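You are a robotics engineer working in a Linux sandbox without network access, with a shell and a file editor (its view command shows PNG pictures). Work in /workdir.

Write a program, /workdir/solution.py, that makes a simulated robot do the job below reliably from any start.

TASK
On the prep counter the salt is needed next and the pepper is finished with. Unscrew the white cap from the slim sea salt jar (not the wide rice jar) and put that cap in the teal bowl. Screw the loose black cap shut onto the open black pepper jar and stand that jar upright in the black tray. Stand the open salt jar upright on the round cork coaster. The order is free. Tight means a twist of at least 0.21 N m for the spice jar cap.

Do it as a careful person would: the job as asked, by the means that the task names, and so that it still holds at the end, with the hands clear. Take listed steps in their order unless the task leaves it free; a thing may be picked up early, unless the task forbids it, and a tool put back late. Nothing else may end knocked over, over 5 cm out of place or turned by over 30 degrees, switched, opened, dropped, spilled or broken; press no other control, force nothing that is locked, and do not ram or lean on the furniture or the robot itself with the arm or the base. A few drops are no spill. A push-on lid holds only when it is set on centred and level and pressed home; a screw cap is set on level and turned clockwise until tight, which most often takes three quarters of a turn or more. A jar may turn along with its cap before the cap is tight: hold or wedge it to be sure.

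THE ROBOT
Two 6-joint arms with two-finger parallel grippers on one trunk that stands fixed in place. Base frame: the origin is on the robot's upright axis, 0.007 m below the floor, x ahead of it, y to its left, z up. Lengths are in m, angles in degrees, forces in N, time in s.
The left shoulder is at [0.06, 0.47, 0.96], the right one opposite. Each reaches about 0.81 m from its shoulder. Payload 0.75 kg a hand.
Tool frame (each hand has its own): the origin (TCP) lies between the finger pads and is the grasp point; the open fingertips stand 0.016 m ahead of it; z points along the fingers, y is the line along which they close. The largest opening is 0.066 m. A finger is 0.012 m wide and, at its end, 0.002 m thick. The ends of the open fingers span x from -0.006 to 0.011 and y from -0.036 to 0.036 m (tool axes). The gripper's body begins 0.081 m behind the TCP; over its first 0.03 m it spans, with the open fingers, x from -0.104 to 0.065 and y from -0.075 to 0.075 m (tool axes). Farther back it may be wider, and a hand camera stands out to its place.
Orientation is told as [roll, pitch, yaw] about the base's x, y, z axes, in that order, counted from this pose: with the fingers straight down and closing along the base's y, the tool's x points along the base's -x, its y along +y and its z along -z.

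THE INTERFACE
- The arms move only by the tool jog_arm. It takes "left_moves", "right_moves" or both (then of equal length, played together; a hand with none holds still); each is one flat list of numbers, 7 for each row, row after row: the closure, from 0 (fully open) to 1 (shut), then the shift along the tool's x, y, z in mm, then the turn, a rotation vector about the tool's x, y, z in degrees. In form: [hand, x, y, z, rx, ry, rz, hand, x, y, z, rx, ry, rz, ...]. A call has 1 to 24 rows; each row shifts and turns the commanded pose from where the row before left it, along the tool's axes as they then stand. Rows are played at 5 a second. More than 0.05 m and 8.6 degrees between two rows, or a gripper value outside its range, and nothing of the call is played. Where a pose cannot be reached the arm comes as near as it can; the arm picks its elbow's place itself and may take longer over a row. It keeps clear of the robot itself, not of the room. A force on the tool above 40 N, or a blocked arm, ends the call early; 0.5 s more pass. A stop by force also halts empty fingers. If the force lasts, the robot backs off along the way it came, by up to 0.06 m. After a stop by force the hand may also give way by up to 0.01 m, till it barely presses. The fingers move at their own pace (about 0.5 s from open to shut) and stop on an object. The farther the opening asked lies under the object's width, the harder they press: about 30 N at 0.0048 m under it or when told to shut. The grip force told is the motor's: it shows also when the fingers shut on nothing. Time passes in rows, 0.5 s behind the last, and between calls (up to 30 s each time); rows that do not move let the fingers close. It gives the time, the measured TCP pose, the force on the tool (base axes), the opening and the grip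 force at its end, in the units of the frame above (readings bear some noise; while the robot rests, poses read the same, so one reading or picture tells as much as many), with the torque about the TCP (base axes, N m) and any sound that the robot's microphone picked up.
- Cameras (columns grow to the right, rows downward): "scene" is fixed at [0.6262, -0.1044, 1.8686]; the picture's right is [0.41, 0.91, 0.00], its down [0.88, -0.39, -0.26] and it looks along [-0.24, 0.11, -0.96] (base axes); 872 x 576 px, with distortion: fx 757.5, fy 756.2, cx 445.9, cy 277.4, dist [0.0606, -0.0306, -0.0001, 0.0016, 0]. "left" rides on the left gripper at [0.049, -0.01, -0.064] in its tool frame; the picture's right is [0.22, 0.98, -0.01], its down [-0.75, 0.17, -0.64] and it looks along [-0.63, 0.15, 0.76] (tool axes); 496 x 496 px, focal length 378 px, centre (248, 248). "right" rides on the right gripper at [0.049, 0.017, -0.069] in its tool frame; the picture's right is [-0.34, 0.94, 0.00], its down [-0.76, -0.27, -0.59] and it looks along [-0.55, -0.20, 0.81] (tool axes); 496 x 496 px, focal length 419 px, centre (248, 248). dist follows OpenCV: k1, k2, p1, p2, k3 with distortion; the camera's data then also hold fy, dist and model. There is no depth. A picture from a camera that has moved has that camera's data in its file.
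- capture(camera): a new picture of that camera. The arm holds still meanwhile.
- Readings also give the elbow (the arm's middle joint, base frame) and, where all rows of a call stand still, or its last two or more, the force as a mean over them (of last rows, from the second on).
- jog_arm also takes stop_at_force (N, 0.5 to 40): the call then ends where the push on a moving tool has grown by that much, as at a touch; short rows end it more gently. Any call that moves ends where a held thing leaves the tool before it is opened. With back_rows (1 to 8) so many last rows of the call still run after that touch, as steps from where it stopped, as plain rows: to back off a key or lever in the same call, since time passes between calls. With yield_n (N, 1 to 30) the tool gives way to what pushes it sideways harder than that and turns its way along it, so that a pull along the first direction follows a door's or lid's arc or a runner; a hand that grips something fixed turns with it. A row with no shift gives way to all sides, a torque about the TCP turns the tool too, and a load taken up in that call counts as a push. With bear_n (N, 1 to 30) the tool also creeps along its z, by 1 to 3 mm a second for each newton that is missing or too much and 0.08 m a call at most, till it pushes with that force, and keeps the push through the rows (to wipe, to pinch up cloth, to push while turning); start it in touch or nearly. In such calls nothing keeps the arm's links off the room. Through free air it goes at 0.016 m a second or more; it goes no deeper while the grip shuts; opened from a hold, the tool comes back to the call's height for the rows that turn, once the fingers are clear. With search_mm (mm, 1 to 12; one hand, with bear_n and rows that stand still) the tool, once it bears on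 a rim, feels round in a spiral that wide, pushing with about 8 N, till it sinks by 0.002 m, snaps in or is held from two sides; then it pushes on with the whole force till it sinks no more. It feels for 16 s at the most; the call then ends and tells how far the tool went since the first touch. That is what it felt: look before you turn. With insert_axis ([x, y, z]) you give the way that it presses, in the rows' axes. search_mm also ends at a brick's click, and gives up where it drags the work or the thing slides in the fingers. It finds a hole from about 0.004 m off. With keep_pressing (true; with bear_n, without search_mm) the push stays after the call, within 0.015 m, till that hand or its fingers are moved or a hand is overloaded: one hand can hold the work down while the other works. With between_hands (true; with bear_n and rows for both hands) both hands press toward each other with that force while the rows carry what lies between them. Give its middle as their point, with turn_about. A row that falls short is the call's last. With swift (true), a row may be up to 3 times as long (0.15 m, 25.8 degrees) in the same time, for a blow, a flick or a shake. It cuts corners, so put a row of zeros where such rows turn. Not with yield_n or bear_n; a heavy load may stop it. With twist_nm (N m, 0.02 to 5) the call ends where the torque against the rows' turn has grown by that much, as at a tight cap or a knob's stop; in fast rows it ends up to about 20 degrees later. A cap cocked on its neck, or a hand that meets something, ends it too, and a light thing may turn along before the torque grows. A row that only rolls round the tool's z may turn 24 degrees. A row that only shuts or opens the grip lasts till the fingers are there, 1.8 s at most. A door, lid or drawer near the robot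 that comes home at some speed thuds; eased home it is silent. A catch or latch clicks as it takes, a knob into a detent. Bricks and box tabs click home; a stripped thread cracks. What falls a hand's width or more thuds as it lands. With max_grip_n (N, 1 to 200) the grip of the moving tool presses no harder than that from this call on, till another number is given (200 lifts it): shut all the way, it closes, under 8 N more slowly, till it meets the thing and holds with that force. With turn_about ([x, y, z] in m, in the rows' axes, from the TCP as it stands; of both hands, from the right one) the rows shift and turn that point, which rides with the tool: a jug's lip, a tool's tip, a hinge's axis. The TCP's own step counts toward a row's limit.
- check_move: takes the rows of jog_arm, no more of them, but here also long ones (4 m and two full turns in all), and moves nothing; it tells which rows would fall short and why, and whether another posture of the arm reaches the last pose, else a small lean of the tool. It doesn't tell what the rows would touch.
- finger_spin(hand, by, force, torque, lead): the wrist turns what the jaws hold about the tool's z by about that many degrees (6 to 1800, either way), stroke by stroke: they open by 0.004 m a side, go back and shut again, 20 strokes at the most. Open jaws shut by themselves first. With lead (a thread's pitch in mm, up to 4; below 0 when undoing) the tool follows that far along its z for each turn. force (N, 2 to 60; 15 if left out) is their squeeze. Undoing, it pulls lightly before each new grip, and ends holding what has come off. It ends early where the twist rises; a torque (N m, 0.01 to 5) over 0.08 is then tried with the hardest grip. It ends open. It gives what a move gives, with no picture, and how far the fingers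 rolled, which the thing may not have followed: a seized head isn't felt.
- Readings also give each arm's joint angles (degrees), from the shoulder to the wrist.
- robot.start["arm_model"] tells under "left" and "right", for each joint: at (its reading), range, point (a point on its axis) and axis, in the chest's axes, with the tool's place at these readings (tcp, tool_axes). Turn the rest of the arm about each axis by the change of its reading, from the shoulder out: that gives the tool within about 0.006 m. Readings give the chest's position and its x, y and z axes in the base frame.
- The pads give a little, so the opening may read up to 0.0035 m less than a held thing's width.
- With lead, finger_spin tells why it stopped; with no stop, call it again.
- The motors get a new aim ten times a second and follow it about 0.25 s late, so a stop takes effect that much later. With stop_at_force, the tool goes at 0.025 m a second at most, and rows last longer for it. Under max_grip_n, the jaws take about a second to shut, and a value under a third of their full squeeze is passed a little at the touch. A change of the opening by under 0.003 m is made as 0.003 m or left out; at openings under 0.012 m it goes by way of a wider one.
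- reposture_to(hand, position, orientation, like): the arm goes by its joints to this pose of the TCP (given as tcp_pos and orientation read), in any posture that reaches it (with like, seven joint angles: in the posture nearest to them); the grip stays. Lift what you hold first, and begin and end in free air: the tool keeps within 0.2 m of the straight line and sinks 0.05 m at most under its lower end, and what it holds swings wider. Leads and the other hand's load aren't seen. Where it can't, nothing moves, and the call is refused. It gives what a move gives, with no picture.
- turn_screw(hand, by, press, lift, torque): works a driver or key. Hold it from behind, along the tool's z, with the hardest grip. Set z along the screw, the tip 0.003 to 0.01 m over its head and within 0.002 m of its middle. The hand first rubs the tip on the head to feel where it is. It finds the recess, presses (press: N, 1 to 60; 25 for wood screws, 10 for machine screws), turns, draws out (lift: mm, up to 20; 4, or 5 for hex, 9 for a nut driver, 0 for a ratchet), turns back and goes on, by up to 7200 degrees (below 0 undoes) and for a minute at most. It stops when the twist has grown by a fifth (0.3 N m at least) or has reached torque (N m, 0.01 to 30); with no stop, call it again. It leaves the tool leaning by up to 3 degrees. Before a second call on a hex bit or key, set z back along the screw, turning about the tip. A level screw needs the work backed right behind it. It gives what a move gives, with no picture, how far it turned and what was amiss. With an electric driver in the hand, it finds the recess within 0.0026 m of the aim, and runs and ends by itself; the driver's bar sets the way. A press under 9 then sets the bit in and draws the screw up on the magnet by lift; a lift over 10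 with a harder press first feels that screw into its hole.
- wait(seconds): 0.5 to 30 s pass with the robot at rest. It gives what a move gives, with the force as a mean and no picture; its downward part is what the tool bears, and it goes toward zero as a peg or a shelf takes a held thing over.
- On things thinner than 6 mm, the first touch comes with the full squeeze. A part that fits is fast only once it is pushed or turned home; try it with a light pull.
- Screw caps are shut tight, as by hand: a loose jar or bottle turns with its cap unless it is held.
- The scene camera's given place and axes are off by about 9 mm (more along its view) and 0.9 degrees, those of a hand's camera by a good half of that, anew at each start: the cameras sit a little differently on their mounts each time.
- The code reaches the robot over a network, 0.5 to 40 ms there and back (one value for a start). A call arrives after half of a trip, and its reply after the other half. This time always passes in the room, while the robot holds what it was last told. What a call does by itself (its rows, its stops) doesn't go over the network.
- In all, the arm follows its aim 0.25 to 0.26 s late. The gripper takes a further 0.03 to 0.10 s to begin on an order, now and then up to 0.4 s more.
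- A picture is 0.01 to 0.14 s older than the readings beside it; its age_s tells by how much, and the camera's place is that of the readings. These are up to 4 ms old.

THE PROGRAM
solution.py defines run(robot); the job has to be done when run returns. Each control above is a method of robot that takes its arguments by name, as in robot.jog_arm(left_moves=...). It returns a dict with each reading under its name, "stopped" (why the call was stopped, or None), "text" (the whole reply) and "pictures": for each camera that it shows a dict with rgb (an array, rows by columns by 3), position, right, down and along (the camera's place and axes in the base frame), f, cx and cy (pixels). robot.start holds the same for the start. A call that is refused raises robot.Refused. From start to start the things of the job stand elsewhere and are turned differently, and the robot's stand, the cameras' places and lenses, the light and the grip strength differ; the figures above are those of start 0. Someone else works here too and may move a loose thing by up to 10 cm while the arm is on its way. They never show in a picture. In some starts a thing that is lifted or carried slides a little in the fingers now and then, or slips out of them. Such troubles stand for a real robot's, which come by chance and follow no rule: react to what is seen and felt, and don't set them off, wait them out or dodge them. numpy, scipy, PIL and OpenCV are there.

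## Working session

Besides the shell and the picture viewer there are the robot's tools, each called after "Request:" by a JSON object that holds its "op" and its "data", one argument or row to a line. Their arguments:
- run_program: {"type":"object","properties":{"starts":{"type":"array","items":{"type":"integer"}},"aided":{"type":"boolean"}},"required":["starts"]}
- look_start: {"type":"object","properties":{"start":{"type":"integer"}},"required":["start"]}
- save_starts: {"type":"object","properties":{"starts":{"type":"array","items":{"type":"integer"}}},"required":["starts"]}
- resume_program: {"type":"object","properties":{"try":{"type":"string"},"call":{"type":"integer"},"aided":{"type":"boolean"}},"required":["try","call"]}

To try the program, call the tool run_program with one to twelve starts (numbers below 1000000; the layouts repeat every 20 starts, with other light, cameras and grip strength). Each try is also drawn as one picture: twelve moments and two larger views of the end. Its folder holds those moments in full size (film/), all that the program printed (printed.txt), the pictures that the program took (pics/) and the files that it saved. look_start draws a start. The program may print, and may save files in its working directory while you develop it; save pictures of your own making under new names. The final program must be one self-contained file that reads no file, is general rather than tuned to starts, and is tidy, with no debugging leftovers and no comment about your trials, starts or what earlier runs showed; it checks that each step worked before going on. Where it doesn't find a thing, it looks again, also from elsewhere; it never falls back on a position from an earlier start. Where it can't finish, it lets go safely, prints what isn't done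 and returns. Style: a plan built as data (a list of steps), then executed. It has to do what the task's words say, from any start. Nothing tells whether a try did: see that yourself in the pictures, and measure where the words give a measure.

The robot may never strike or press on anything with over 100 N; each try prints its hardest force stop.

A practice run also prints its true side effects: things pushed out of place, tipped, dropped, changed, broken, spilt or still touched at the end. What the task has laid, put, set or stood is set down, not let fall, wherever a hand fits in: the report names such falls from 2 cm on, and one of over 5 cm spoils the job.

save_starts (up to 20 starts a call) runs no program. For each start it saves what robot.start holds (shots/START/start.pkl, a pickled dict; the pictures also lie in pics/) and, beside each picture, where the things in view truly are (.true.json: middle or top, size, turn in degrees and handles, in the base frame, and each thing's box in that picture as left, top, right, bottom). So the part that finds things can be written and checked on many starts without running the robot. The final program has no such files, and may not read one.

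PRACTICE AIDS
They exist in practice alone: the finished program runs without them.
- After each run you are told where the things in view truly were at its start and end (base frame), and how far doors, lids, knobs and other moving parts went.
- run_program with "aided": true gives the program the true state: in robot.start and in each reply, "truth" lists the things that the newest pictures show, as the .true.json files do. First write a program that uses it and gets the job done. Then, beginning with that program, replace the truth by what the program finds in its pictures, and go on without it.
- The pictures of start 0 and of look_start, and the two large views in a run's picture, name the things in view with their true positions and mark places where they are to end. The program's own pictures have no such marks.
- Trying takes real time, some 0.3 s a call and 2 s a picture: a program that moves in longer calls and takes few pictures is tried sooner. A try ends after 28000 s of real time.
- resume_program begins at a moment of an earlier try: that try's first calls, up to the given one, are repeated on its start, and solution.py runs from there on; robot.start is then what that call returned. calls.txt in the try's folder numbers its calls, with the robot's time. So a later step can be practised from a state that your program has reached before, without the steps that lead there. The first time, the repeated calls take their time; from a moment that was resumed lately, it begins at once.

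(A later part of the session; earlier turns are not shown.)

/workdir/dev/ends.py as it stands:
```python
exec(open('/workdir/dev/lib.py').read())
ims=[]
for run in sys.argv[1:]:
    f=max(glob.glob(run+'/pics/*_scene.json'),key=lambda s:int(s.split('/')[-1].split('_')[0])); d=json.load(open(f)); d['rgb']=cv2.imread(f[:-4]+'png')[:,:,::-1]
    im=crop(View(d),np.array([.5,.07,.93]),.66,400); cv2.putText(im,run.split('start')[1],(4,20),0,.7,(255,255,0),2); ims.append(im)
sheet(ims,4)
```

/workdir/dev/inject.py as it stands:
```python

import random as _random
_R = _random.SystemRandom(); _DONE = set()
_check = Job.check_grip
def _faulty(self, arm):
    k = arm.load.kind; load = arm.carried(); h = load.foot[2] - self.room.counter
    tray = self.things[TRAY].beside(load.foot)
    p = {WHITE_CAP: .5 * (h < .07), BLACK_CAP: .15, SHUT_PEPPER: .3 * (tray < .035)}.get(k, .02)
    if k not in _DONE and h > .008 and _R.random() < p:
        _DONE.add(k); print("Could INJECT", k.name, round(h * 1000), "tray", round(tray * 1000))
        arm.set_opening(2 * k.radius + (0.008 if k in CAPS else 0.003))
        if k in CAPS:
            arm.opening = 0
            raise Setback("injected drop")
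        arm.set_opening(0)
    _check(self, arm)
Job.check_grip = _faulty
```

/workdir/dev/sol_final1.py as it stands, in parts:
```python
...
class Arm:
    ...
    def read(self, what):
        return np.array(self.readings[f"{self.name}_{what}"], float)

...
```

```bash
cd /workdir && cp dev/sol_final1.py solution.py && cmp solution.py runs/035_start114/solution.py && echo same; wc -l solution.py; python -c "import ast;ast.parse(open('solution.py').read())"; grep -n "open(\|truth\|pickle\|np.load\|imread\|imwrite" solution.py | head
```

```text
same
1760 solution.py
```

Request:
{"op": "run_program", "data": {
  "starts": [121,122,123,124,125,126,127,128]
}}

```text
start 121: the program ran to its end; ended at 759 s after 778 calls; force stops 0; side effects: none; picture: runs/038_start121/film.png
truly, at the start (base frame, m): spice jar middle [0.446, -0.05, 0.952], turned -87.0 degrees; spice jar cap middle [0.446, -0.05, 0.994], turned -87.0 degrees; bowl middle [0.619, 0.029, 0.932], turned -98.0 degrees; spice jar middle [0.527, -0.38, 0.957], turned 174.0 degrees; takeout tray middle [0.483, 0.176, 0.92], turned 122.0 degrees; coaster middle [0.457, -0.146, 0.908], turned 102.0 degrees; spice jar cap middle [0.336, -0.186, 0.914], turned -95.0 degrees; lentil jar lid middle [0.627, -0.268, 1.01], turned -110.0 degrees; rice jar lid middle [0.625, -0.162, 1.01], turned -96.0 degrees; lentil jar middle [0.627, -0.268, 0.96], turned -110.0 degrees; spice jar cap middle [0.604, -0.07, 1.003], turned -96.0 degrees; rice jar middle [0.625, -0.162, 0.96], turned -96.0 degrees; banana piece middle [0.609, -0.382, 0.918], turned -92.0 degrees; banana piece middle [0.607, -0.43, 0.918], turned -72.0 degrees; spice jar middle [0.604, -0.07, 0.957], turned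 -96.0 degrees; berry tray middle [0.631, -0.407, 0.918], turned -92.0 degrees
truly, at the end (base frame, m): spice jar middle [0.46, -0.143, 0.958], turned -88.0 degrees; spice jar cap middle [0.625, 0.025, 0.92], turned -76.0 degrees; bowl middle [0.619, 0.029, 0.932], turned -98.0 degrees; spice jar middle [0.481, 0.172, 0.961], turned -120.0 degrees; takeout tray middle [0.483, 0.176, 0.92], turned 122.0 degrees; coaster middle [0.458, -0.146, 0.908], turned 102.0 degrees; kitchen timer minute button middle [0.523, -0.632, 0.926], slid to -0.0 (shut 0.0, open 0.003); kitchen timer second button middle [0.52, -0.659, 0.926], slid to -0.0 (shut 0.0, open 0.003); spice jar cap middle [0.481, 0.172, 1.007], turned 144.0 degrees; kitchen timer middle [0.536, -0.661, 0.914], turned -96.0 degrees; banana piece middle [0.607, -0.43, 0.918], turned -72.0 degrees; banana piece middle [0.609, -0.382, 0.918], turned -92.0 degrees; lentil jar lid middle [0.627, -0.268, 1.01], turned -110.0 degrees; berry tray middle [0.631, -0.407, 0.918], turned -92.0 degrees; lime half middle [0.659, 0.476, 0.93], turned -96.0 degrees; mango piece middle [0.653, -0.432, 0.919], turned -32.0 degrees
truly, parts that move: kitchen timer minute button slides from 0 (shut) to 3 (open) mm: -0 at the start, -0 to -0 on the way, -0 at the end; kitchen timer second button slides from 0 (shut) to 3 (open) mm: -0 at the start, -0 to -0 on the way, -0 at the end; kitchen timer start button slides from 0 (shut) to 3 (open) mm: -0 at the start, -0 to -0 on the way, -0 at the end
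Could not stand the open salt jar on the coaster: the open salt jar has slid in the fingers.
The job is done.

start 122: the program ran to its end; ended at 762 s after 759 calls; force stops 0; side effects: none; picture: runs/038_start122/film.png
truly, at the start (base frame, m): spice jar middle [0.374, 0.065, 0.95], turned 178.0 degrees; spice jar cap middle [0.374, 0.065, 0.992], turned 178.0 degrees; bowl middle [0.664, 0.147, 0.929], turned -82.0 degrees; spice jar middle [0.529, -0.241, 0.955], turned 166.0 degrees; takeout tray middle [0.38, 0.274, 0.918], turned -47.0 degrees; coaster middle [0.488, -0.052, 0.906], turned 77.0 degrees; spice jar cap middle [0.372, -0.058, 0.912], turned -90.0 degrees; lentil jar lid middle [0.58, -0.139, 1.008], turned -100.0 degrees; spice jar cap middle [0.611, 0.045, 1.001], turned -97.0 degrees; lentil jar middle [0.58, -0.139, 0.958], turned -100.0 degrees; spice jar middle [0.611, 0.045, 0.955], turned -97.0 degrees; rice jar lid middle [0.63, -0.047, 1.008], turned -97.0 degrees; rice jar middle [0.63, -0.047, 0.958], turned -97.0 degrees; banana piece middle [0.604, -0.252, 0.916], turned -97.0 degrees; spice jar cap middle [0.69, 0.031, 1.001], turned -87.0 degrees; banana piece middle [0.598, -0.299, 0.916], turned -77.0 degrees
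truly, at the end (base frame, m): spice jar middle [0.487, -0.048, 0.956], turned 168.0 degrees; spice jar cap middle [0.674, 0.142, 0.918], turned -156.0 degrees; bowl middle [0.664, 0.147, 0.929], turned -82.0 degrees; spice jar middle [0.381, 0.273, 0.959], turned -149.0 degrees; takeout tray middle [0.38, 0.274, 0.918], turned -47.0 degrees; coaster middle [0.488, -0.051, 0.906], turned 77.0 degrees; spice jar cap middle [0.381, 0.273, 1.005], turned 125.0 degrees; kitchen timer minute button middle [0.522, -0.516, 0.924], slid to -0.0 (shut 0.0, open 0.003); kitchen timer second button middle [0.518, -0.543, 0.924], slid to -0.0 (shut 0.0, open 0.003); kitchen timer start button middle [0.515, -0.57, 0.924], slid to -0.0 (shut 0.0, open 0.003); kitchen timer middle [0.534, -0.545, 0.912], turned -97.0 degrees; spoon middle [0.622, -0.47, 0.907], turned -89.0 degrees; banana piece middle [0.598, -0.299, 0.916], turned -77.0 degrees; drinking glass middle [0.688, 0.449, 0.954], turned -97.0 degrees; banana piece middle [0.604, -0.252, 0.916], turned -97.0 degrees; berry tray middle [0.624, -0.278, 0.916], turned -97.0 degrees
truly, parts that move: kitchen timer minute button slides from 0 (shut) to 3 (open) mm: -0 at the start, -0 to -0 on the way, -0 at the end; kitchen timer second button slides from 0 (shut) to 3 (open) mm: -0 at the start, -0 to -0 on the way, -0 at the end; kitchen timer start button slides from 0 (shut) to 3 (open) mm: -0 at the start, -0 to -0 on the way, -0 at the end
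Could not stand the pepper jar in the tray: the shut pepper jar has slid in the fingers.
Could not stand the pepper jar in the tray: the shut pepper jar has slid in the fingers.
The job is done.

start 123: the program ran to its end; ended at 681 s after 696 calls; force stops 0; side effects: none; picture: runs/038_start123/film.png
truly, at the start (base frame, m): spice jar middle [0.5, 0.087, 0.949], turned -168.0 degrees; spice jar cap middle [0.5, 0.087, 0.991], turned -168.0 degrees; bowl middle [0.633, 0.174, 0.93], turned -95.0 degrees; spice jar middle [0.38, -0.192, 0.954], turned -7.0 degrees; takeout tray middle [0.453, 0.334, 0.918], turned 44.0 degrees; coaster middle [0.495, -0.101, 0.906], turned -27.0 degrees; spice jar cap middle [0.337, -0.065, 0.912], turned -73.0 degrees; lentil jar lid middle [0.636, -0.131, 1.008], turned -92.0 degrees; rice jar lid middle [0.64, -0.026, 1.008], turned -92.0 degrees; spice jar cap middle [0.613, 0.065, 1.0], turned -92.0 degrees; lentil jar middle [0.636, -0.131, 0.958], turned -92.0 degrees; spice jar middle [0.613, 0.065, 0.954], turned -92.0 degrees; rice jar middle [0.64, -0.026, 0.958], turned -92.0 degrees; banana piece middle [0.575, -0.28, 0.916], turned -114.0 degrees; banana piece middle [0.608, -0.246, 0.916], turned -134.0 degrees; lime half middle [0.634, 0.617, 0.926], turned -92.0 degrees
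truly, at the end (base frame, m): spice jar middle [0.495, -0.1, 0.956], turned -177.0 degrees; spice jar cap middle [0.645, 0.169, 0.918], turned -167.0 degrees; bowl middle [0.633, 0.174, 0.93], turned -95.0 degrees; spice jar middle [0.452, 0.333, 0.958], turned 39.0 degrees; takeout tray middle [0.453, 0.334, 0.918], turned 44.0 degrees; coaster middle [0.495, -0.101, 0.906], turned -27.0 degrees; spice jar cap middle [0.452, 0.333, 1.004], turned 79.0 degrees; kitchen timer minute button middle [0.567, -0.501, 0.924], slid to -0.0 (shut 0.0, open 0.003); kitchen timer second button middle [0.566, -0.528, 0.924], slid to -0.0 (shut 0.0, open 0.003); kitchen timer start button middle [0.565, -0.555, 0.924], slid to -0.0 (shut 0.0, open 0.003); kitchen timer middle [0.582, -0.529, 0.912], turned -92.0 degrees; drinking glass middle [0.625, 0.462, 0.956], turned -61.0 degrees; banana piece middle [0.575, -0.28, 0.916], turned -114.0 degrees; mango piece middle [0.609, -0.312, 0.916], turned -74.0 degrees; lime half middle [0.634, 0.617, 0.926], turned -92.0 degrees; berry tray middle [0.608, -0.279, 0.915], turned -134.0 degrees
truly, parts that move: kitchen timer minute button slides from 0 (shut) to 3 (open) mm: -0 at the start, -0 to -0 on the way, -0 at the end; kitchen timer second button slides from 0 (shut) to 3 (open) mm: -0 at the start, -0 to -0 on the way, -0 at the end; kitchen timer start button slides from 0 (shut) to 3 (open) mm: -0 at the start, -0 to -0 on the way, -0 at the end
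The job is done.

start 124: the program ran to its end; ended at 739 s after 709 calls; force stops 0; side effects: none; picture: runs/038_start124/film.png
truly, at the start (base frame, m): spice jar middle [0.336, -0.035, 0.955], turned 163.0 degrees; spice jar cap middle [0.336, -0.035, 0.997], turned 163.0 degrees; bowl middle [0.631, 0.061, 0.936], turned -16.0 degrees; spice jar middle [0.447, -0.26, 0.96], turned 5.0 degrees; takeout tray middle [0.381, 0.112, 0.924], turned 18.0 degrees; coaster middle [0.471, -0.158, 0.912], turned -72.0 degrees; spice jar cap middle [0.384, -0.227, 0.918], turned -85.0 degrees; lentil jar lid middle [0.577, -0.231, 1.014], turned -97.0 degrees; lentil jar middle [0.577, -0.231, 0.964], turned -97.0 degrees; rice jar lid middle [0.606, -0.126, 1.014], turned -92.0 degrees; spice jar cap middle [0.579, -0.035, 1.006], turned -92.0 degrees; banana piece middle [0.536, -0.373, 0.922], turned -64.0 degrees; rice jar middle [0.606, -0.126, 0.964], turned -92.0 degrees; lime half middle [0.6, 0.514, 0.933], turned -92.0 degrees; spice jar middle [0.579, -0.035, 0.96], turned -92.0 degrees; drinking glass middle [0.608, 0.371, 0.957], turned -64.0 degrees
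truly, at the end (base frame, m): spice jar middle [0.473, -0.156, 0.962], turned 147.0 degrees; spice jar cap middle [0.637, 0.053, 0.924], turned 175.0 degrees; bowl middle [0.631, 0.061, 0.936], turned -16.0 degrees; spice jar middle [0.38, 0.116, 0.964], turned 36.0 degrees; takeout tray middle [0.381, 0.112, 0.924], turned 18.0 degrees; coaster middle [0.471, -0.158, 0.912], turned -72.0 degrees; banana piece middle [0.536, -0.373, 0.922], turned -64.0 degrees; kitchen timer minute button middle [0.533, -0.602, 0.93], slid to -0.0 (shut 0.0, open 0.003); banana piece middle [0.557, -0.417, 0.922], turned -44.0 degrees; kitchen timer second button middle [0.531, -0.629, 0.93], slid to -0.0 (shut 0.0, open 0.003); berry tray middle [0.567, -0.385, 0.921], turned -64.0 degrees; kitchen timer start button middle [0.53, -0.656, 0.93], slid to -0.0 (shut 0.0, open 0.003); kitchen timer middle [0.547, -0.629, 0.918], turned -92.0 degrees; mango piece middle [0.577, -0.353, 0.922], turned -24.0 degrees; drinking glass middle [0.608, 0.371, 0.957], turned -64.0 degrees; mango piece middle [0.598, -0.397, 0.922], turned -4.0 degrees
truly, parts that move: kitchen timer minute button slides from 0 (shut) to 3 (open) mm: -0 at the start, -0 to -0 on the way, -0 at the end; kitchen timer second button slides from 0 (shut) to 3 (open) mm: -0 at the start, -0 to -0 on the way, -0 at the end; kitchen timer start button slides from 0 (shut) to 3 (open) mm: -0 at the start, -0 to -0 on the way, -0 at the end
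Could not set the black cap on the pepper jar: the pepper jar has slid in the fingers.
The job is done.

start 125: the program ran to its end; ended at 816 s after 790 calls; force stops 0; side effects: none; picture: runs/038_start125/film.png
truly, at the start (base frame, m): spice jar middle [0.398, 0.071, 0.947], turned 93.0 degrees; spice jar cap middle [0.398, 0.071, 0.989], turned 93.0 degrees; bowl middle [0.615, 0.172, 0.927], turned -92.0 degrees; spice jar middle [0.518, -0.22, 0.952], turned 10.0 degrees; takeout tray middle [0.395, 0.193, 0.915], turned 148.0 degrees; coaster middle [0.516, -0.053, 0.904], turned 28.0 degrees; spice jar cap middle [0.389, -0.06, 0.909], turned -51.0 degrees; lentil jar lid middle [0.634, -0.143, 1.005], turned -79.0 degrees; spice jar cap middle [0.615, 0.059, 0.998], turned -84.0 degrees; rice jar lid middle [0.654, -0.028, 1.005], turned -84.0 degrees; lentil jar middle [0.634, -0.143, 0.955], turned -79.0 degrees; spice jar middle [0.615, 0.059, 0.952], turned -84.0 degrees; rice jar middle [0.654, -0.028, 0.955], turned -84.0 degrees
truly, at the end (base frame, m): spice jar middle [0.516, -0.052, 0.953], turned 82.0 degrees; spice jar cap middle [0.624, 0.164, 0.915], turned 110.0 degrees; bowl middle [0.615, 0.172, 0.927], turned -92.0 degrees; spice jar middle [0.397, 0.195, 0.956], turned 50.0 degrees; takeout tray middle [0.395, 0.193, 0.915], turned 148.0 degrees; coaster middle [0.516, -0.053, 0.904], turned 28.0 degrees; spice jar cap middle [0.397, 0.195, 1.002], turned 137.0 degrees; drinking glass middle [0.605, 0.47, 0.951], turned -84.0 degrees; dough ball middle [0.627, 0.353, 0.921], turned -84.0 degrees; kitchen timer minute button middle [0.646, -0.509, 0.921], slid to -0.0 (shut 0.0, open 0.003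); kitchen timer second button middle [0.649, -0.536, 0.921], slid to -0.0 (shut 0.0, open 0.003); chopping board middle [0.604, 0.64, 0.907], turned -84.0 degrees; side plate middle [0.629, 0.331, 0.911], turned -84.0 degrees; kitchen timer start button middle [0.652, -0.563, 0.921], slid to -0.0 (shut 0.0, open 0.003); dough ball middle [0.631, 0.31, 0.921], turned -84.0 degrees; kitchen timer middle [0.665, -0.534, 0.909], turned -84.0 degrees
truly, parts that move: kitchen timer minute button slides from 0 (shut) to 3 (open) mm: -0 at the start, -0 to -0 on the way, -0 at the end; kitchen timer second button slides from 0 (shut) to 3 (open) mm: -0 at the start, -0 to -0 on the way, -0 at the end; kitchen timer start button slides from 0 (shut) to 3 (open) mm: -0 at the start, -0 to -0 on the way, -0 at the end; probe thermometer button slides from 0 (shut) to 3 (open) mm: -0 at the start, -0 to -0 on the way, -0 at the end
The job is done.

start 126: the program ran to its end; ended at 699 s after 714 calls; force stops 0; side effects: none; picture: runs/038_start126/film.png
truly, at the start (base frame, m): spice jar middle [0.502, 0.08, 0.944], turned -97.0 degrees; spice jar cap middle [0.502, 0.08, 0.986], turned -97.0 degrees; bowl middle [0.659, 0.102, 0.925], turned -75.0 degrees; spice jar middle [0.538, -0.293, 0.949], turned 170.0 degrees; takeout tray middle [0.36, 0.121, 0.912], turned -2.0 degrees; coaster middle [0.548, -0.129, 0.901], turned 75.0 degrees; spice jar cap middle [0.378, -0.139, 0.906], turned -83.0 degrees; lentil jar lid middle [0.665, -0.206, 1.002], turned -88.0 degrees; spice jar cap middle [0.628, -0.012, 0.995], turned -88.0 degrees; spice jar middle [0.628, -0.012, 0.949], turned -88.0 degrees; lentil jar middle [0.665, -0.206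, 0.953], turned -88.0 degrees; banana piece middle [0.644, -0.327, 0.91], turned -75.0 degrees
truly, at the end (base frame, m): spice jar middle [0.549, -0.127, 0.951], turned -138.0 degrees; spice jar cap middle [0.667, 0.098, 0.912], turned -108.0 degrees; bowl middle [0.659, 0.102, 0.925], turned -75.0 degrees; spice jar middle [0.36, 0.12, 0.953], turned -152.0 degrees; takeout tray middle [0.36, 0.121, 0.912], turned -2.0 degrees; coaster middle [0.548, -0.128, 0.901], turned 75.0 degrees; lime half middle [0.582, 0.54, 0.922], turned -74.0 degrees; orange half middle [0.563, 0.622, 0.927], turned -74.0 degrees; drinking glass middle [0.611, 0.402, 0.949], turned -116.0 degrees; spice jar cap middle [0.36, 0.12, 0.999], turned 57.0 degrees; kitchen timer minute button middle [0.625, -0.581, 0.918], slid to -0.0 (shut 0.0, open 0.003); chopping board middle [0.617, 0.58, 0.903], turned -74.0 degrees; kitchen timer second button middle [0.626, -0.608, 0.918], slid to -0.0 (shut 0.0, open 0.003); kitchen timer start button middle [0.627, -0.635, 0.918], slid to -0.0 (shut 0.0, open 0.003); grapefruit half middle [0.662, 0.549, 0.931], turned -74.0 degrees; banana piece middle [0.656, -0.373, 0.91], turned -55.0 degrees
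truly, parts that move: kitchen timer minute button slides from 0 (shut) to 3 (open) mm: -0 at the start, -0 to -0 on the way, -0 at the end; kitchen timer second button slides from 0 (shut) to 3 (open) mm: -0 at the start, -0 to -0 on the way, -0 at the end; kitchen timer start button slides from 0 (shut) to 3 (open) mm: -0 at the start, -0 to -0 on the way, -0 at the end
Could not set the black cap on the pepper jar: the pepper jar has slid in the fingers.
The job is done.

start 127: the program ran to its end; ended at 737 s after 754 calls; force stops 0; side effects: none; picture: runs/038_start127/film.png
truly, at the start (base frame, m): spice jar middle [0.506, 0.087, 0.943], turned -162.0 degrees; spice jar cap middle [0.506, 0.087, 0.985], turned -162.0 degrees; bowl middle [0.665, 0.251, 0.923], turned -80.0 degrees; spice jar middle [0.425, -0.136, 0.948], turned -37.0 degrees; takeout tray middle [0.388, 0.278, 0.912], turned -62.0 degrees; coaster middle [0.559, -0.09, 0.9], turned -168.0 degrees; spice jar cap middle [0.409, 0.003, 0.906], turned -65.0 degrees; spice jar cap middle [0.632, 0.148, 0.994], turned -83.0 degrees; spice jar middle [0.632, 0.148, 0.948], turned -83.0 degrees; lentil jar lid middle [0.685, -0.042, 1.002], turned -83.0 degrees; rice jar lid middle [0.673, 0.062, 1.002], turned -83.0 degrees
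truly, at the end (base frame, m): spice jar middle [0.561, -0.091, 0.95], turned 163.0 degrees; spice jar cap middle [0.675, 0.246, 0.912], turned -160.0 degrees; bowl middle [0.665, 0.251, 0.923], turned -80.0 degrees; spice jar middle [0.39, 0.273, 0.952], turned -6.0 degrees; takeout tray middle [0.388, 0.278, 0.912], turned -62.0 degrees; coaster middle [0.559, -0.09, 0.9], turned -168.0 degrees; spice jar cap middle [0.39, 0.273, 0.998], turned 96.0 degrees; drinking glass middle [0.555, 0.55, 0.951], turned -73.0 degrees; lime half middle [0.566, 0.692, 0.922], turned -83.0 degrees; dough ball middle [0.657, 0.445, 0.918], turned -92.0 degrees; dough ball middle [0.655, 0.402, 0.918], turned -92.0 degrees; side plate middle [0.656, 0.423, 0.908], turned -92.0 degrees; kitchen timer minute button middle [0.674, -0.419, 0.918], slid to -0.0 (shut 0.0, open 0.003); kitchen timer second button middle [0.677, -0.445, 0.918], slid to -0.0 (shut 0.0, open 0.003); kitchen timer start button middle [0.68, -0.472, 0.918], slid to -0.0 (shut 0.0, open 0.003)
truly, parts that move: kitchen timer minute button slides from 0 (shut) to 3 (open) mm: -0 at the start, -0 to -0 on the way, -0 at the end; kitchen timer second button slides from 0 (shut) to 3 (open) mm: -0 at the start, -0 to -0 on the way, -0 at the end; kitchen timer start button slides from 0 (shut) to 3 (open) mm: -0 at the start, -0 to -0 on the way, -0 at the end; kitchen scale tare button slides from 0 (shut) to 2 (open) mm: -0 at the start, -0 to -0 on the way, -0 at the end
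Could not stand the open salt jar on the coaster: the open salt jar has slid in the fingers.
The job is done.

start 128: the program ran to its end; ended at 802 s after 839 calls; force stops 3, the hardest at 40 N; side effects: none; picture: runs/038_start128/film.png
truly, at the start (base frame, m): spice jar middle [0.386, -0.041, 0.951], turned -81.0 degrees; spice jar cap middle [0.386, -0.041, 0.993], turned -81.0 degrees; bowl middle [0.626, 0.137, 0.931], turned -176.0 degrees; spice jar middle [0.5, -0.231, 0.956], turned -168.0 degrees; takeout tray middle [0.431, 0.133, 0.919], turned 70.0 degrees; coaster middle [0.522, -0.075, 0.908], turned 81.0 degrees; spice jar cap middle [0.36, -0.175, 0.913], turned -115.0 degrees; lime half middle [0.537, 0.576, 0.929], turned -84.0 degrees; lentil jar lid middle [0.627, -0.171, 1.009], turned -64.0 degrees; drinking glass middle [0.585, 0.443, 0.956], turned -84.0 degrees; lentil jar middle [0.627, -0.171, 0.959], turned -64.0 degrees; orange half middle [0.532, 0.672, 0.933], turned -84.0 degrees; rice jar lid middle [0.648, -0.055, 1.009], turned -79.0 degrees; chopping board middle [0.58, 0.613, 0.91], turned -84.0 degrees; spice jar cap middle [0.601, 0.032, 1.002], turned -84.0 degrees; grapefruit half middle [0.622, 0.57, 0.936], turned -84.0 degrees
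truly, at the end (base frame, m): spice jar middle [0.524, -0.073, 0.957], turned -102.0 degrees; spice jar cap middle [0.637, 0.131, 0.919], turned -78.0 degrees; bowl middle [0.626, 0.137, 0.932], turned -176.0 degrees; spice jar middle [0.488, 0.182, 0.96], turned -121.0 degrees; takeout tray middle [0.488, 0.184, 0.919], turned 72.0 degrees; coaster middle [0.522, -0.075, 0.908], turned 81.0 degrees; lime half middle [0.537, 0.576, 0.929], turned -84.0 degrees; drinking glass middle [0.585, 0.443, 0.956], turned -84.0 degrees; spice jar cap middle [0.488, 0.182, 1.006], turned 72.0 degrees; orange half middle [0.532, 0.672, 0.933], turned -84.0 degrees; chopping board middle [0.58, 0.613, 0.91], turned -84.0 degrees; grapefruit half middle [0.622, 0.57, 0.936], turned -84.0 degrees; kitchen timer minute button middle [0.641, -0.535, 0.925], slid to -0.0 (shut 0.0, open 0.003); kitchen timer second button middle [0.644, -0.562, 0.925], slid to -0.0 (shut 0.0, open 0.003); kitchen timer start button middle [0.647, -0.589, 0.925], slid to -0.0 (shut 0.0, open 0.003); dough ball middle [0.644, 0.332, 0.926], turned -100.0 degrees
truly, parts that move: kitchen timer minute button slides from 0 (shut) to 3 (open) mm: -0 at the start, -0 to -0 on the way, -0 at the end; kitchen timer second button slides from 0 (shut) to 3 (open) mm: -0 at the start, -0 to -0 on the way, -0 at the end; kitchen timer start button slides from 0 (shut) to 3 (open) mm: -0 at the start, -0 to -0 on the way, -0 at the end
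The job is done.
```

```bash
cd /workdir && python dev/ends.py runs/038_*; ls runs/038_start128; grep -n -i "force\|stop" runs/038_start128/calls.txt | head -20
```

```text
calls.txt
film
film.png
pics
printed.txt
solution.py
```

View /workdir/view/g.png

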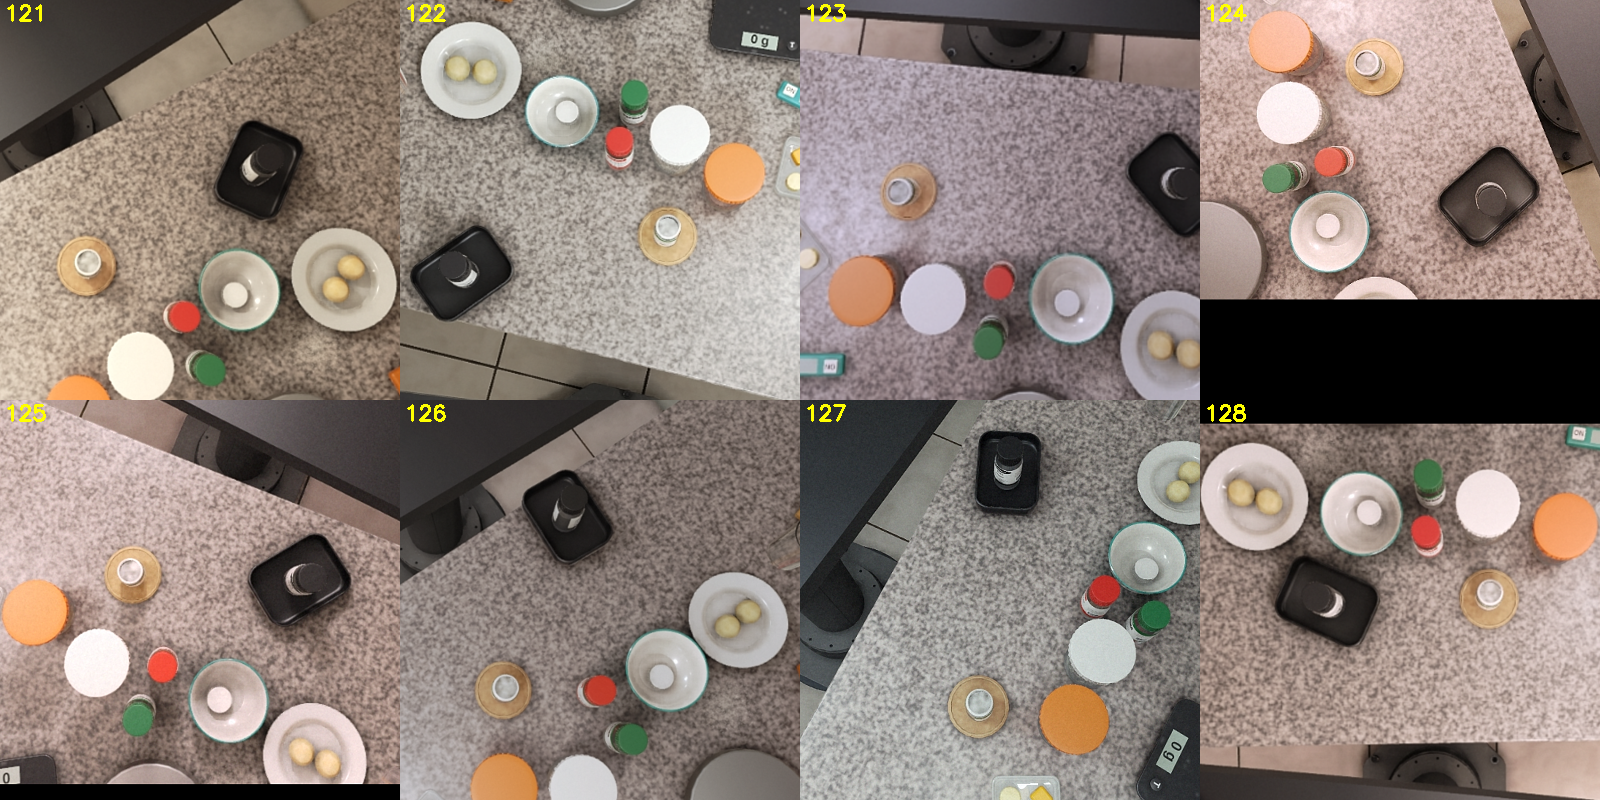

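View /workdir/runs/038_start128/film.png

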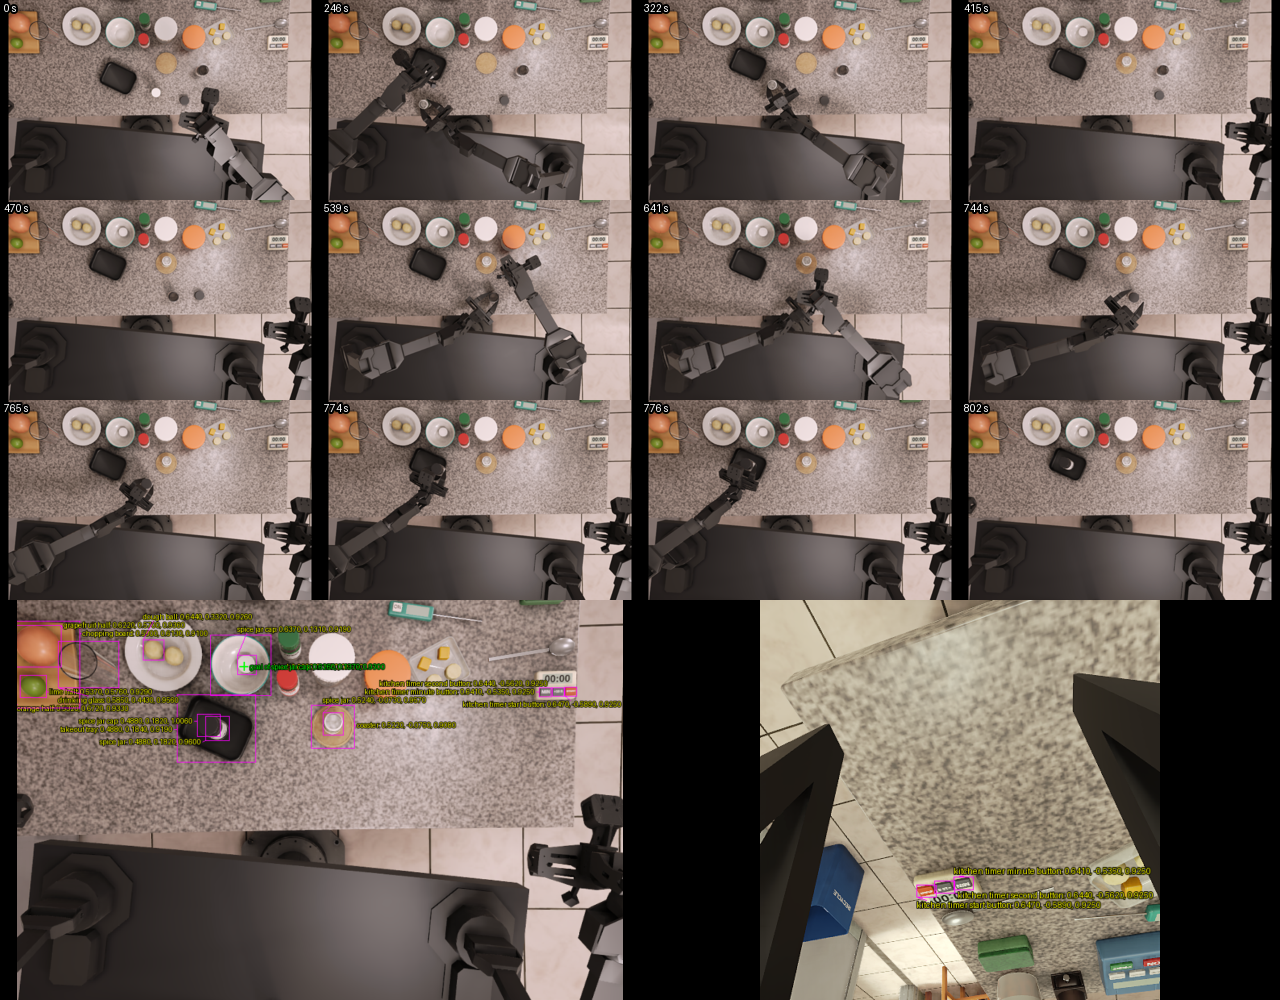

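View /workdir/runs/038_start124/film.png

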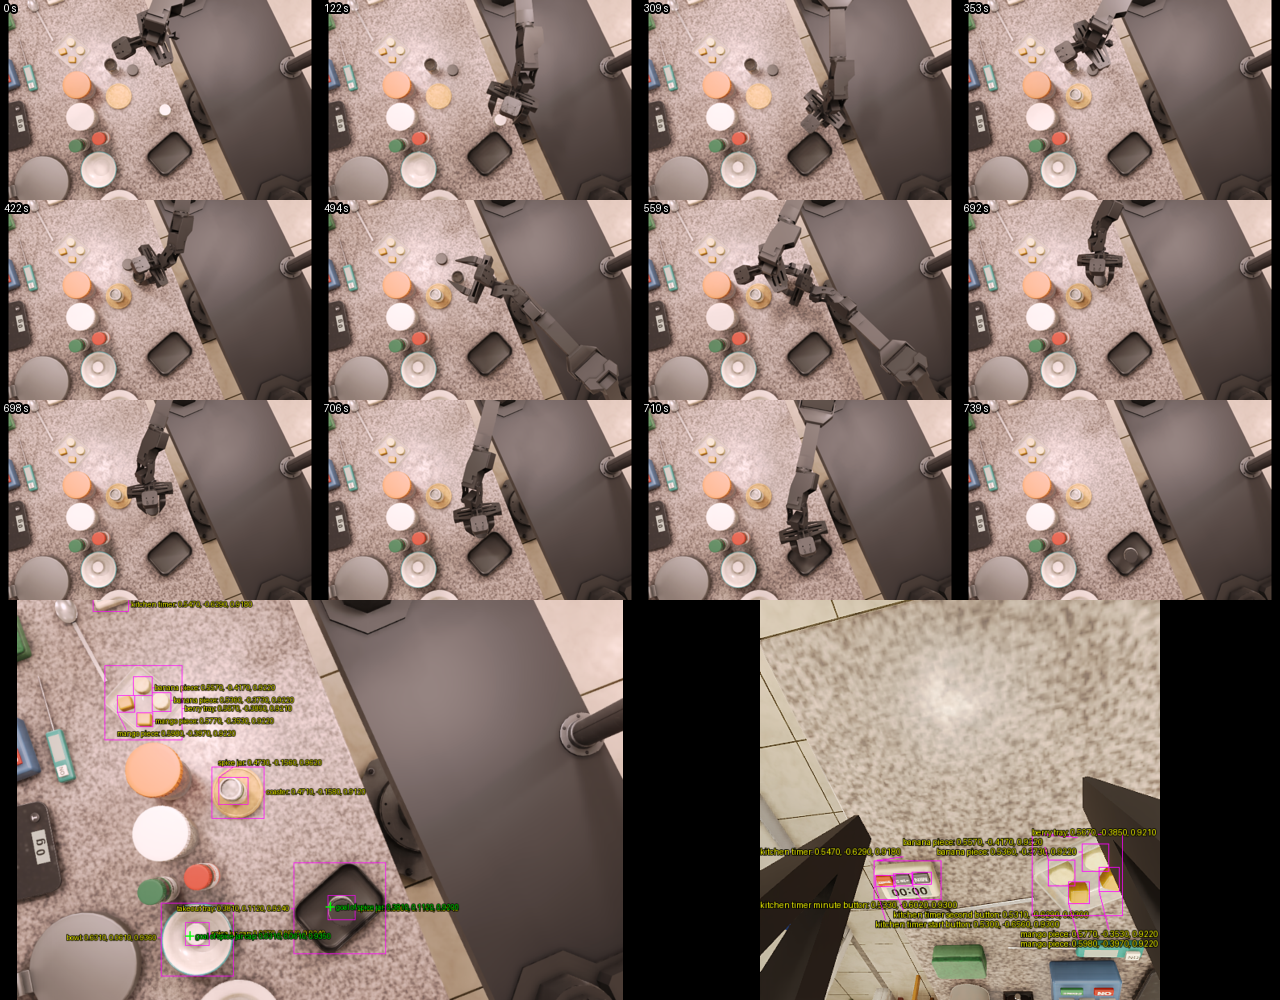

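```bash
cd /workdir && head -5 runs/038_start128/calls.txt | cut -c1-300; wc -l runs/038_start128/calls.txt; cat runs/038_start128/printed.txt; ls runs/038_start128/film; ls runs/038_start128/pics | grep png | head -80; awk '{print $0}' runs/038_start128/calls.txt | cut -c1-110 | sed -n 215,330p
```

```text
1 1.7 s reposture_to
2 2.4 s jog_arm
3 3.2 s reposture_to
4 3.9 s jog_arm
5 3.9 s capture
839 runs/038_start128/calls.txt
The job is done.
00_0s.png
01_246s.png
02_322s.png
03_415s.png
04_470s.png
05_539s.png
06_641s.png
07_744s.png
08_765s.png
09_774s.png
10_776s.png
11_802s.png
000_left.png
000_right.png
000_scene.png
005_scene.png
008_right.png
012_right.png
015_right.png
019_right.png
022_right.png
026_right.png
029_right.png
033_right.png
036_right.png
040_right.png
046_left.png
049_left.png
053_left.png
056_left.png
060_left.png
063_left.png
067_left.png
070_left.png
074_left.png
077_left.png
081_scene.png
082_scene.png
087_scene.png
103_left.png
106_left.png
109_scene.png
110_left.png
112_scene.png
113_left.png
115_scene.png
116_left.png
118_scene.png
119_left.png
121_scene.png
122_left.png
124_scene.png
125_left.png
127_scene.png
128_left.png
130_scene.png
131_left.png
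133_scene.png
134_left.png
136_scene.png
137_left.png
139_scene.png
140_left.png
142_scene.png
143_left.png
162_scene.png
166_scene.png
185_scene.png
194_left.png
197_left.png
268_scene.png
270_scene.png
272_scene.png
276_scene.png
278_scene.png
310_scene.png
311_scene.png
315_scene.png
330_right.png
334_right.png
336_scene.png
337_right.png
339_scene.png
340_right.png
342_scene.png
343_right.png
345_scene.png
346_right.png
348_scene.png
349_right.png
351_scene.png
352_right.png
215 210.2 s jog_arm
216 211.1 s jog_arm
217 212.0 s jog_arm
218 212.9 s jog_arm
219 213.8 s jog_arm
220 214.8 s jog_arm
221 215.7 s jog_arm
222 217.5 s jog_arm
223 219.8 s jog_arm
224 220.9 s jog_arm
225 222.4 s jog_arm
226 223.7 s jog_arm
227 226.1 s jog_arm
228 227.4 s jog_arm
229 228.9 s jog_arm
230 230.2 s jog_arm
231 232.5 s jog_arm
232 233.4 s jog_arm
233 234.3 s jog_arm
234 235.2 s jog_arm
235 236.2 s jog_arm
236 237.1 s jog_arm
237 238.0 s jog_arm
238 238.9 s jog_arm
239 241.2 s jog_arm
240 243.4 s jog_arm
241 243.4 s capture
242 245.6 s jog_arm
243 245.6 s capture
244 247.8 s jog_arm
245 247.8 s capture
246 249.4 s jog_arm
247 250.3 s jog_arm
248 252.5 s jog_arm
249 252.5 s capture
250 254.7 s jog_arm
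251 254.7 s capture
252 255.7 s jog_arm
253 256.7 s jog_arm
254 257.6 s jog_arm
255 258.5 s jog_arm
256 259.4 s jog_arm
257 260.3 s jog_arm
258 261.2 s jog_arm
259 262.2 s jog_arm
260 263.1 s jog_arm
261 264.0 s jog_arm
262 264.9 s jog_arm
263 265.8 s jog_arm
264 266.8 s jog_arm
265 267.7 s jog_arm
266 268.6 s jog_arm
267 269.9 s jog_arm
268 272.5 s jog_arm
269 273.9 s jog_arm
270 276.0 s jog_arm
271 277.1 s jog_arm
272 278.0 s jog_arm
273 278.9 s jog_arm
274 279.8 s jog_arm
275 281.7 s reposture_to
276 282.4 s jog_arm
277 283.7 s jog_arm
278 287.8 s jog_arm
279 291.2 s reposture_to
280 291.9 s jog_arm
281 291.9 s capture
282 292.7 s capture
283 295.9 s reposture_to
284 296.6 s jog_arm
285 297.7 s jog_arm
286 297.7 s capture
287 298.7 s jog_arm
288 299.6 s jog_arm
289 300.6 s jog_arm
290 301.5 s jog_arm
291 302.4 s jog_arm
292 303.3 s jog_arm
293 304.2 s jog_arm
294 305.1 s jog_arm
295 306.1 s jog_arm
296 307.0 s jog_arm
297 307.9 s jog_arm
298 308.8 s jog_arm
299 309.7 s jog_arm
300 311.0 s jog_arm
301 311.1 s capture
302 312.9 s jog_arm
303 313.8 s jog_arm
304 313.8 s capture
305 314.9 s jog_arm
306 314.9 s capture
307 315.0 s capture
308 316.1 s jog_arm
309 316.1 s capture
310 316.2 s capture
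311 317.3 s jog_arm
312 317.3 s capture
313 317.4 s capture
314 318.6 s jog_arm
315 318.6 s capture
316 318.7 s capture
317 319.8 s jog_arm
318 319.8 s capture
319 319.9 s capture
320 321.0 s jog_arm
321 321.0 s capture
322 321.1 s capture
323 322.2 s jog_arm
324 322.2 s capture
325 322.3 s capture
326 323.4 s jog_arm
327 323.4 s capture
328 323.5 s capture
329 324.6 s jog_arm
330 324.6 s capture
```

```bash
cd /workdir && python - <<'E'
import cv2,glob,numpy as np,os,json
fs=sorted(glob.glob('runs/038_start128/pics/*_scene.png'))
sel=[f for f in fs if os.path.basename(f)[:3] in ('000','005','081','087','109','142','162','166','185','268','278','310')]
ims=[]
for f in sel:
    im=cv2.imread(f); im=cv2.resize(im,(480,320)); cv2.putText(im,os.path.basename(f)[:3],(5,25),0,0.8,(0,255,255),2); ims.append(im)
while len(ims)%3: ims.append(np.zeros_like(ims[0]))
cv2.imwrite('view/t128.png',np.vstack([np.hstack(ims[i:i+3]) for i in range(0,len(ims),3)]))
E
ls dev; cat dev/build.sh
```

```text
after.py
b1.py
b2.pkl
b2.py
b3.py
b4.py
b5.py
b6.py
b7.py
b8.py
b9.py
base0.py
base1.py
build.sh
cal1.py
cal2.py
cal_0.pkl
cal_2.pkl
cal_8.pkl
cands.pkl
cands.py
capslip.py
carrystat.py
cent.pkl
cl.py
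close.py
crops.py
crops2.py
ctx.sh
design.py
ed.py
edges.pkl
ends.py
feat.py
fing.pkl
fing0.py
fing1.py
fric.py
fric2.py
gauge.py
gshape.py
hands.py
inject.py
lib.py
lowcrops.py
lows.py
mkdata.py
mkscenes.py
moved.py
p0_trace.py
p1_core.py
p2_arm.py
p3_calib.py
p4_vision.py
p5_room.py
p6_job.py
pairs.pkl
pairs.py
reg0.py
reg1.py
reg_0.pkl
reg_2.pkl
reg_8.pkl
scenes.pkl
scenes100.pkl
seatchk.py
show.py
sing.pkl
sing.py
sing2.py
sol_025.py
sol_033.py
sol_final1.py
sum.sh
t.py
t2.py
tbowl.py
tdet.py
thome.py
tm.py
tmeas.py
tplan.py
track.py
tring.py
troute.py
tslide.py
v.py
why.py
wrap.py
x10.py
x11.py
x12.py
x13.py
x14.py
x6.py
x7.py
x8.py
x9.py
x_common.py
#!/bin/bash
# build.sh [final]
cd /workdir
if [ "$1" = final ]; then cat dev/p[1-6]_*.py | grep -v '^ *trace(' > solution.py
elif [ "$1" = inject ]; then cat dev/p[0-6]_*.py dev/wrap.py dev/inject.py > solution.py
else cat dev/p[0-6]_*.py dev/wrap.py > solution.py; fi
python -m py_compile solution.py && wc -l solution.py
```

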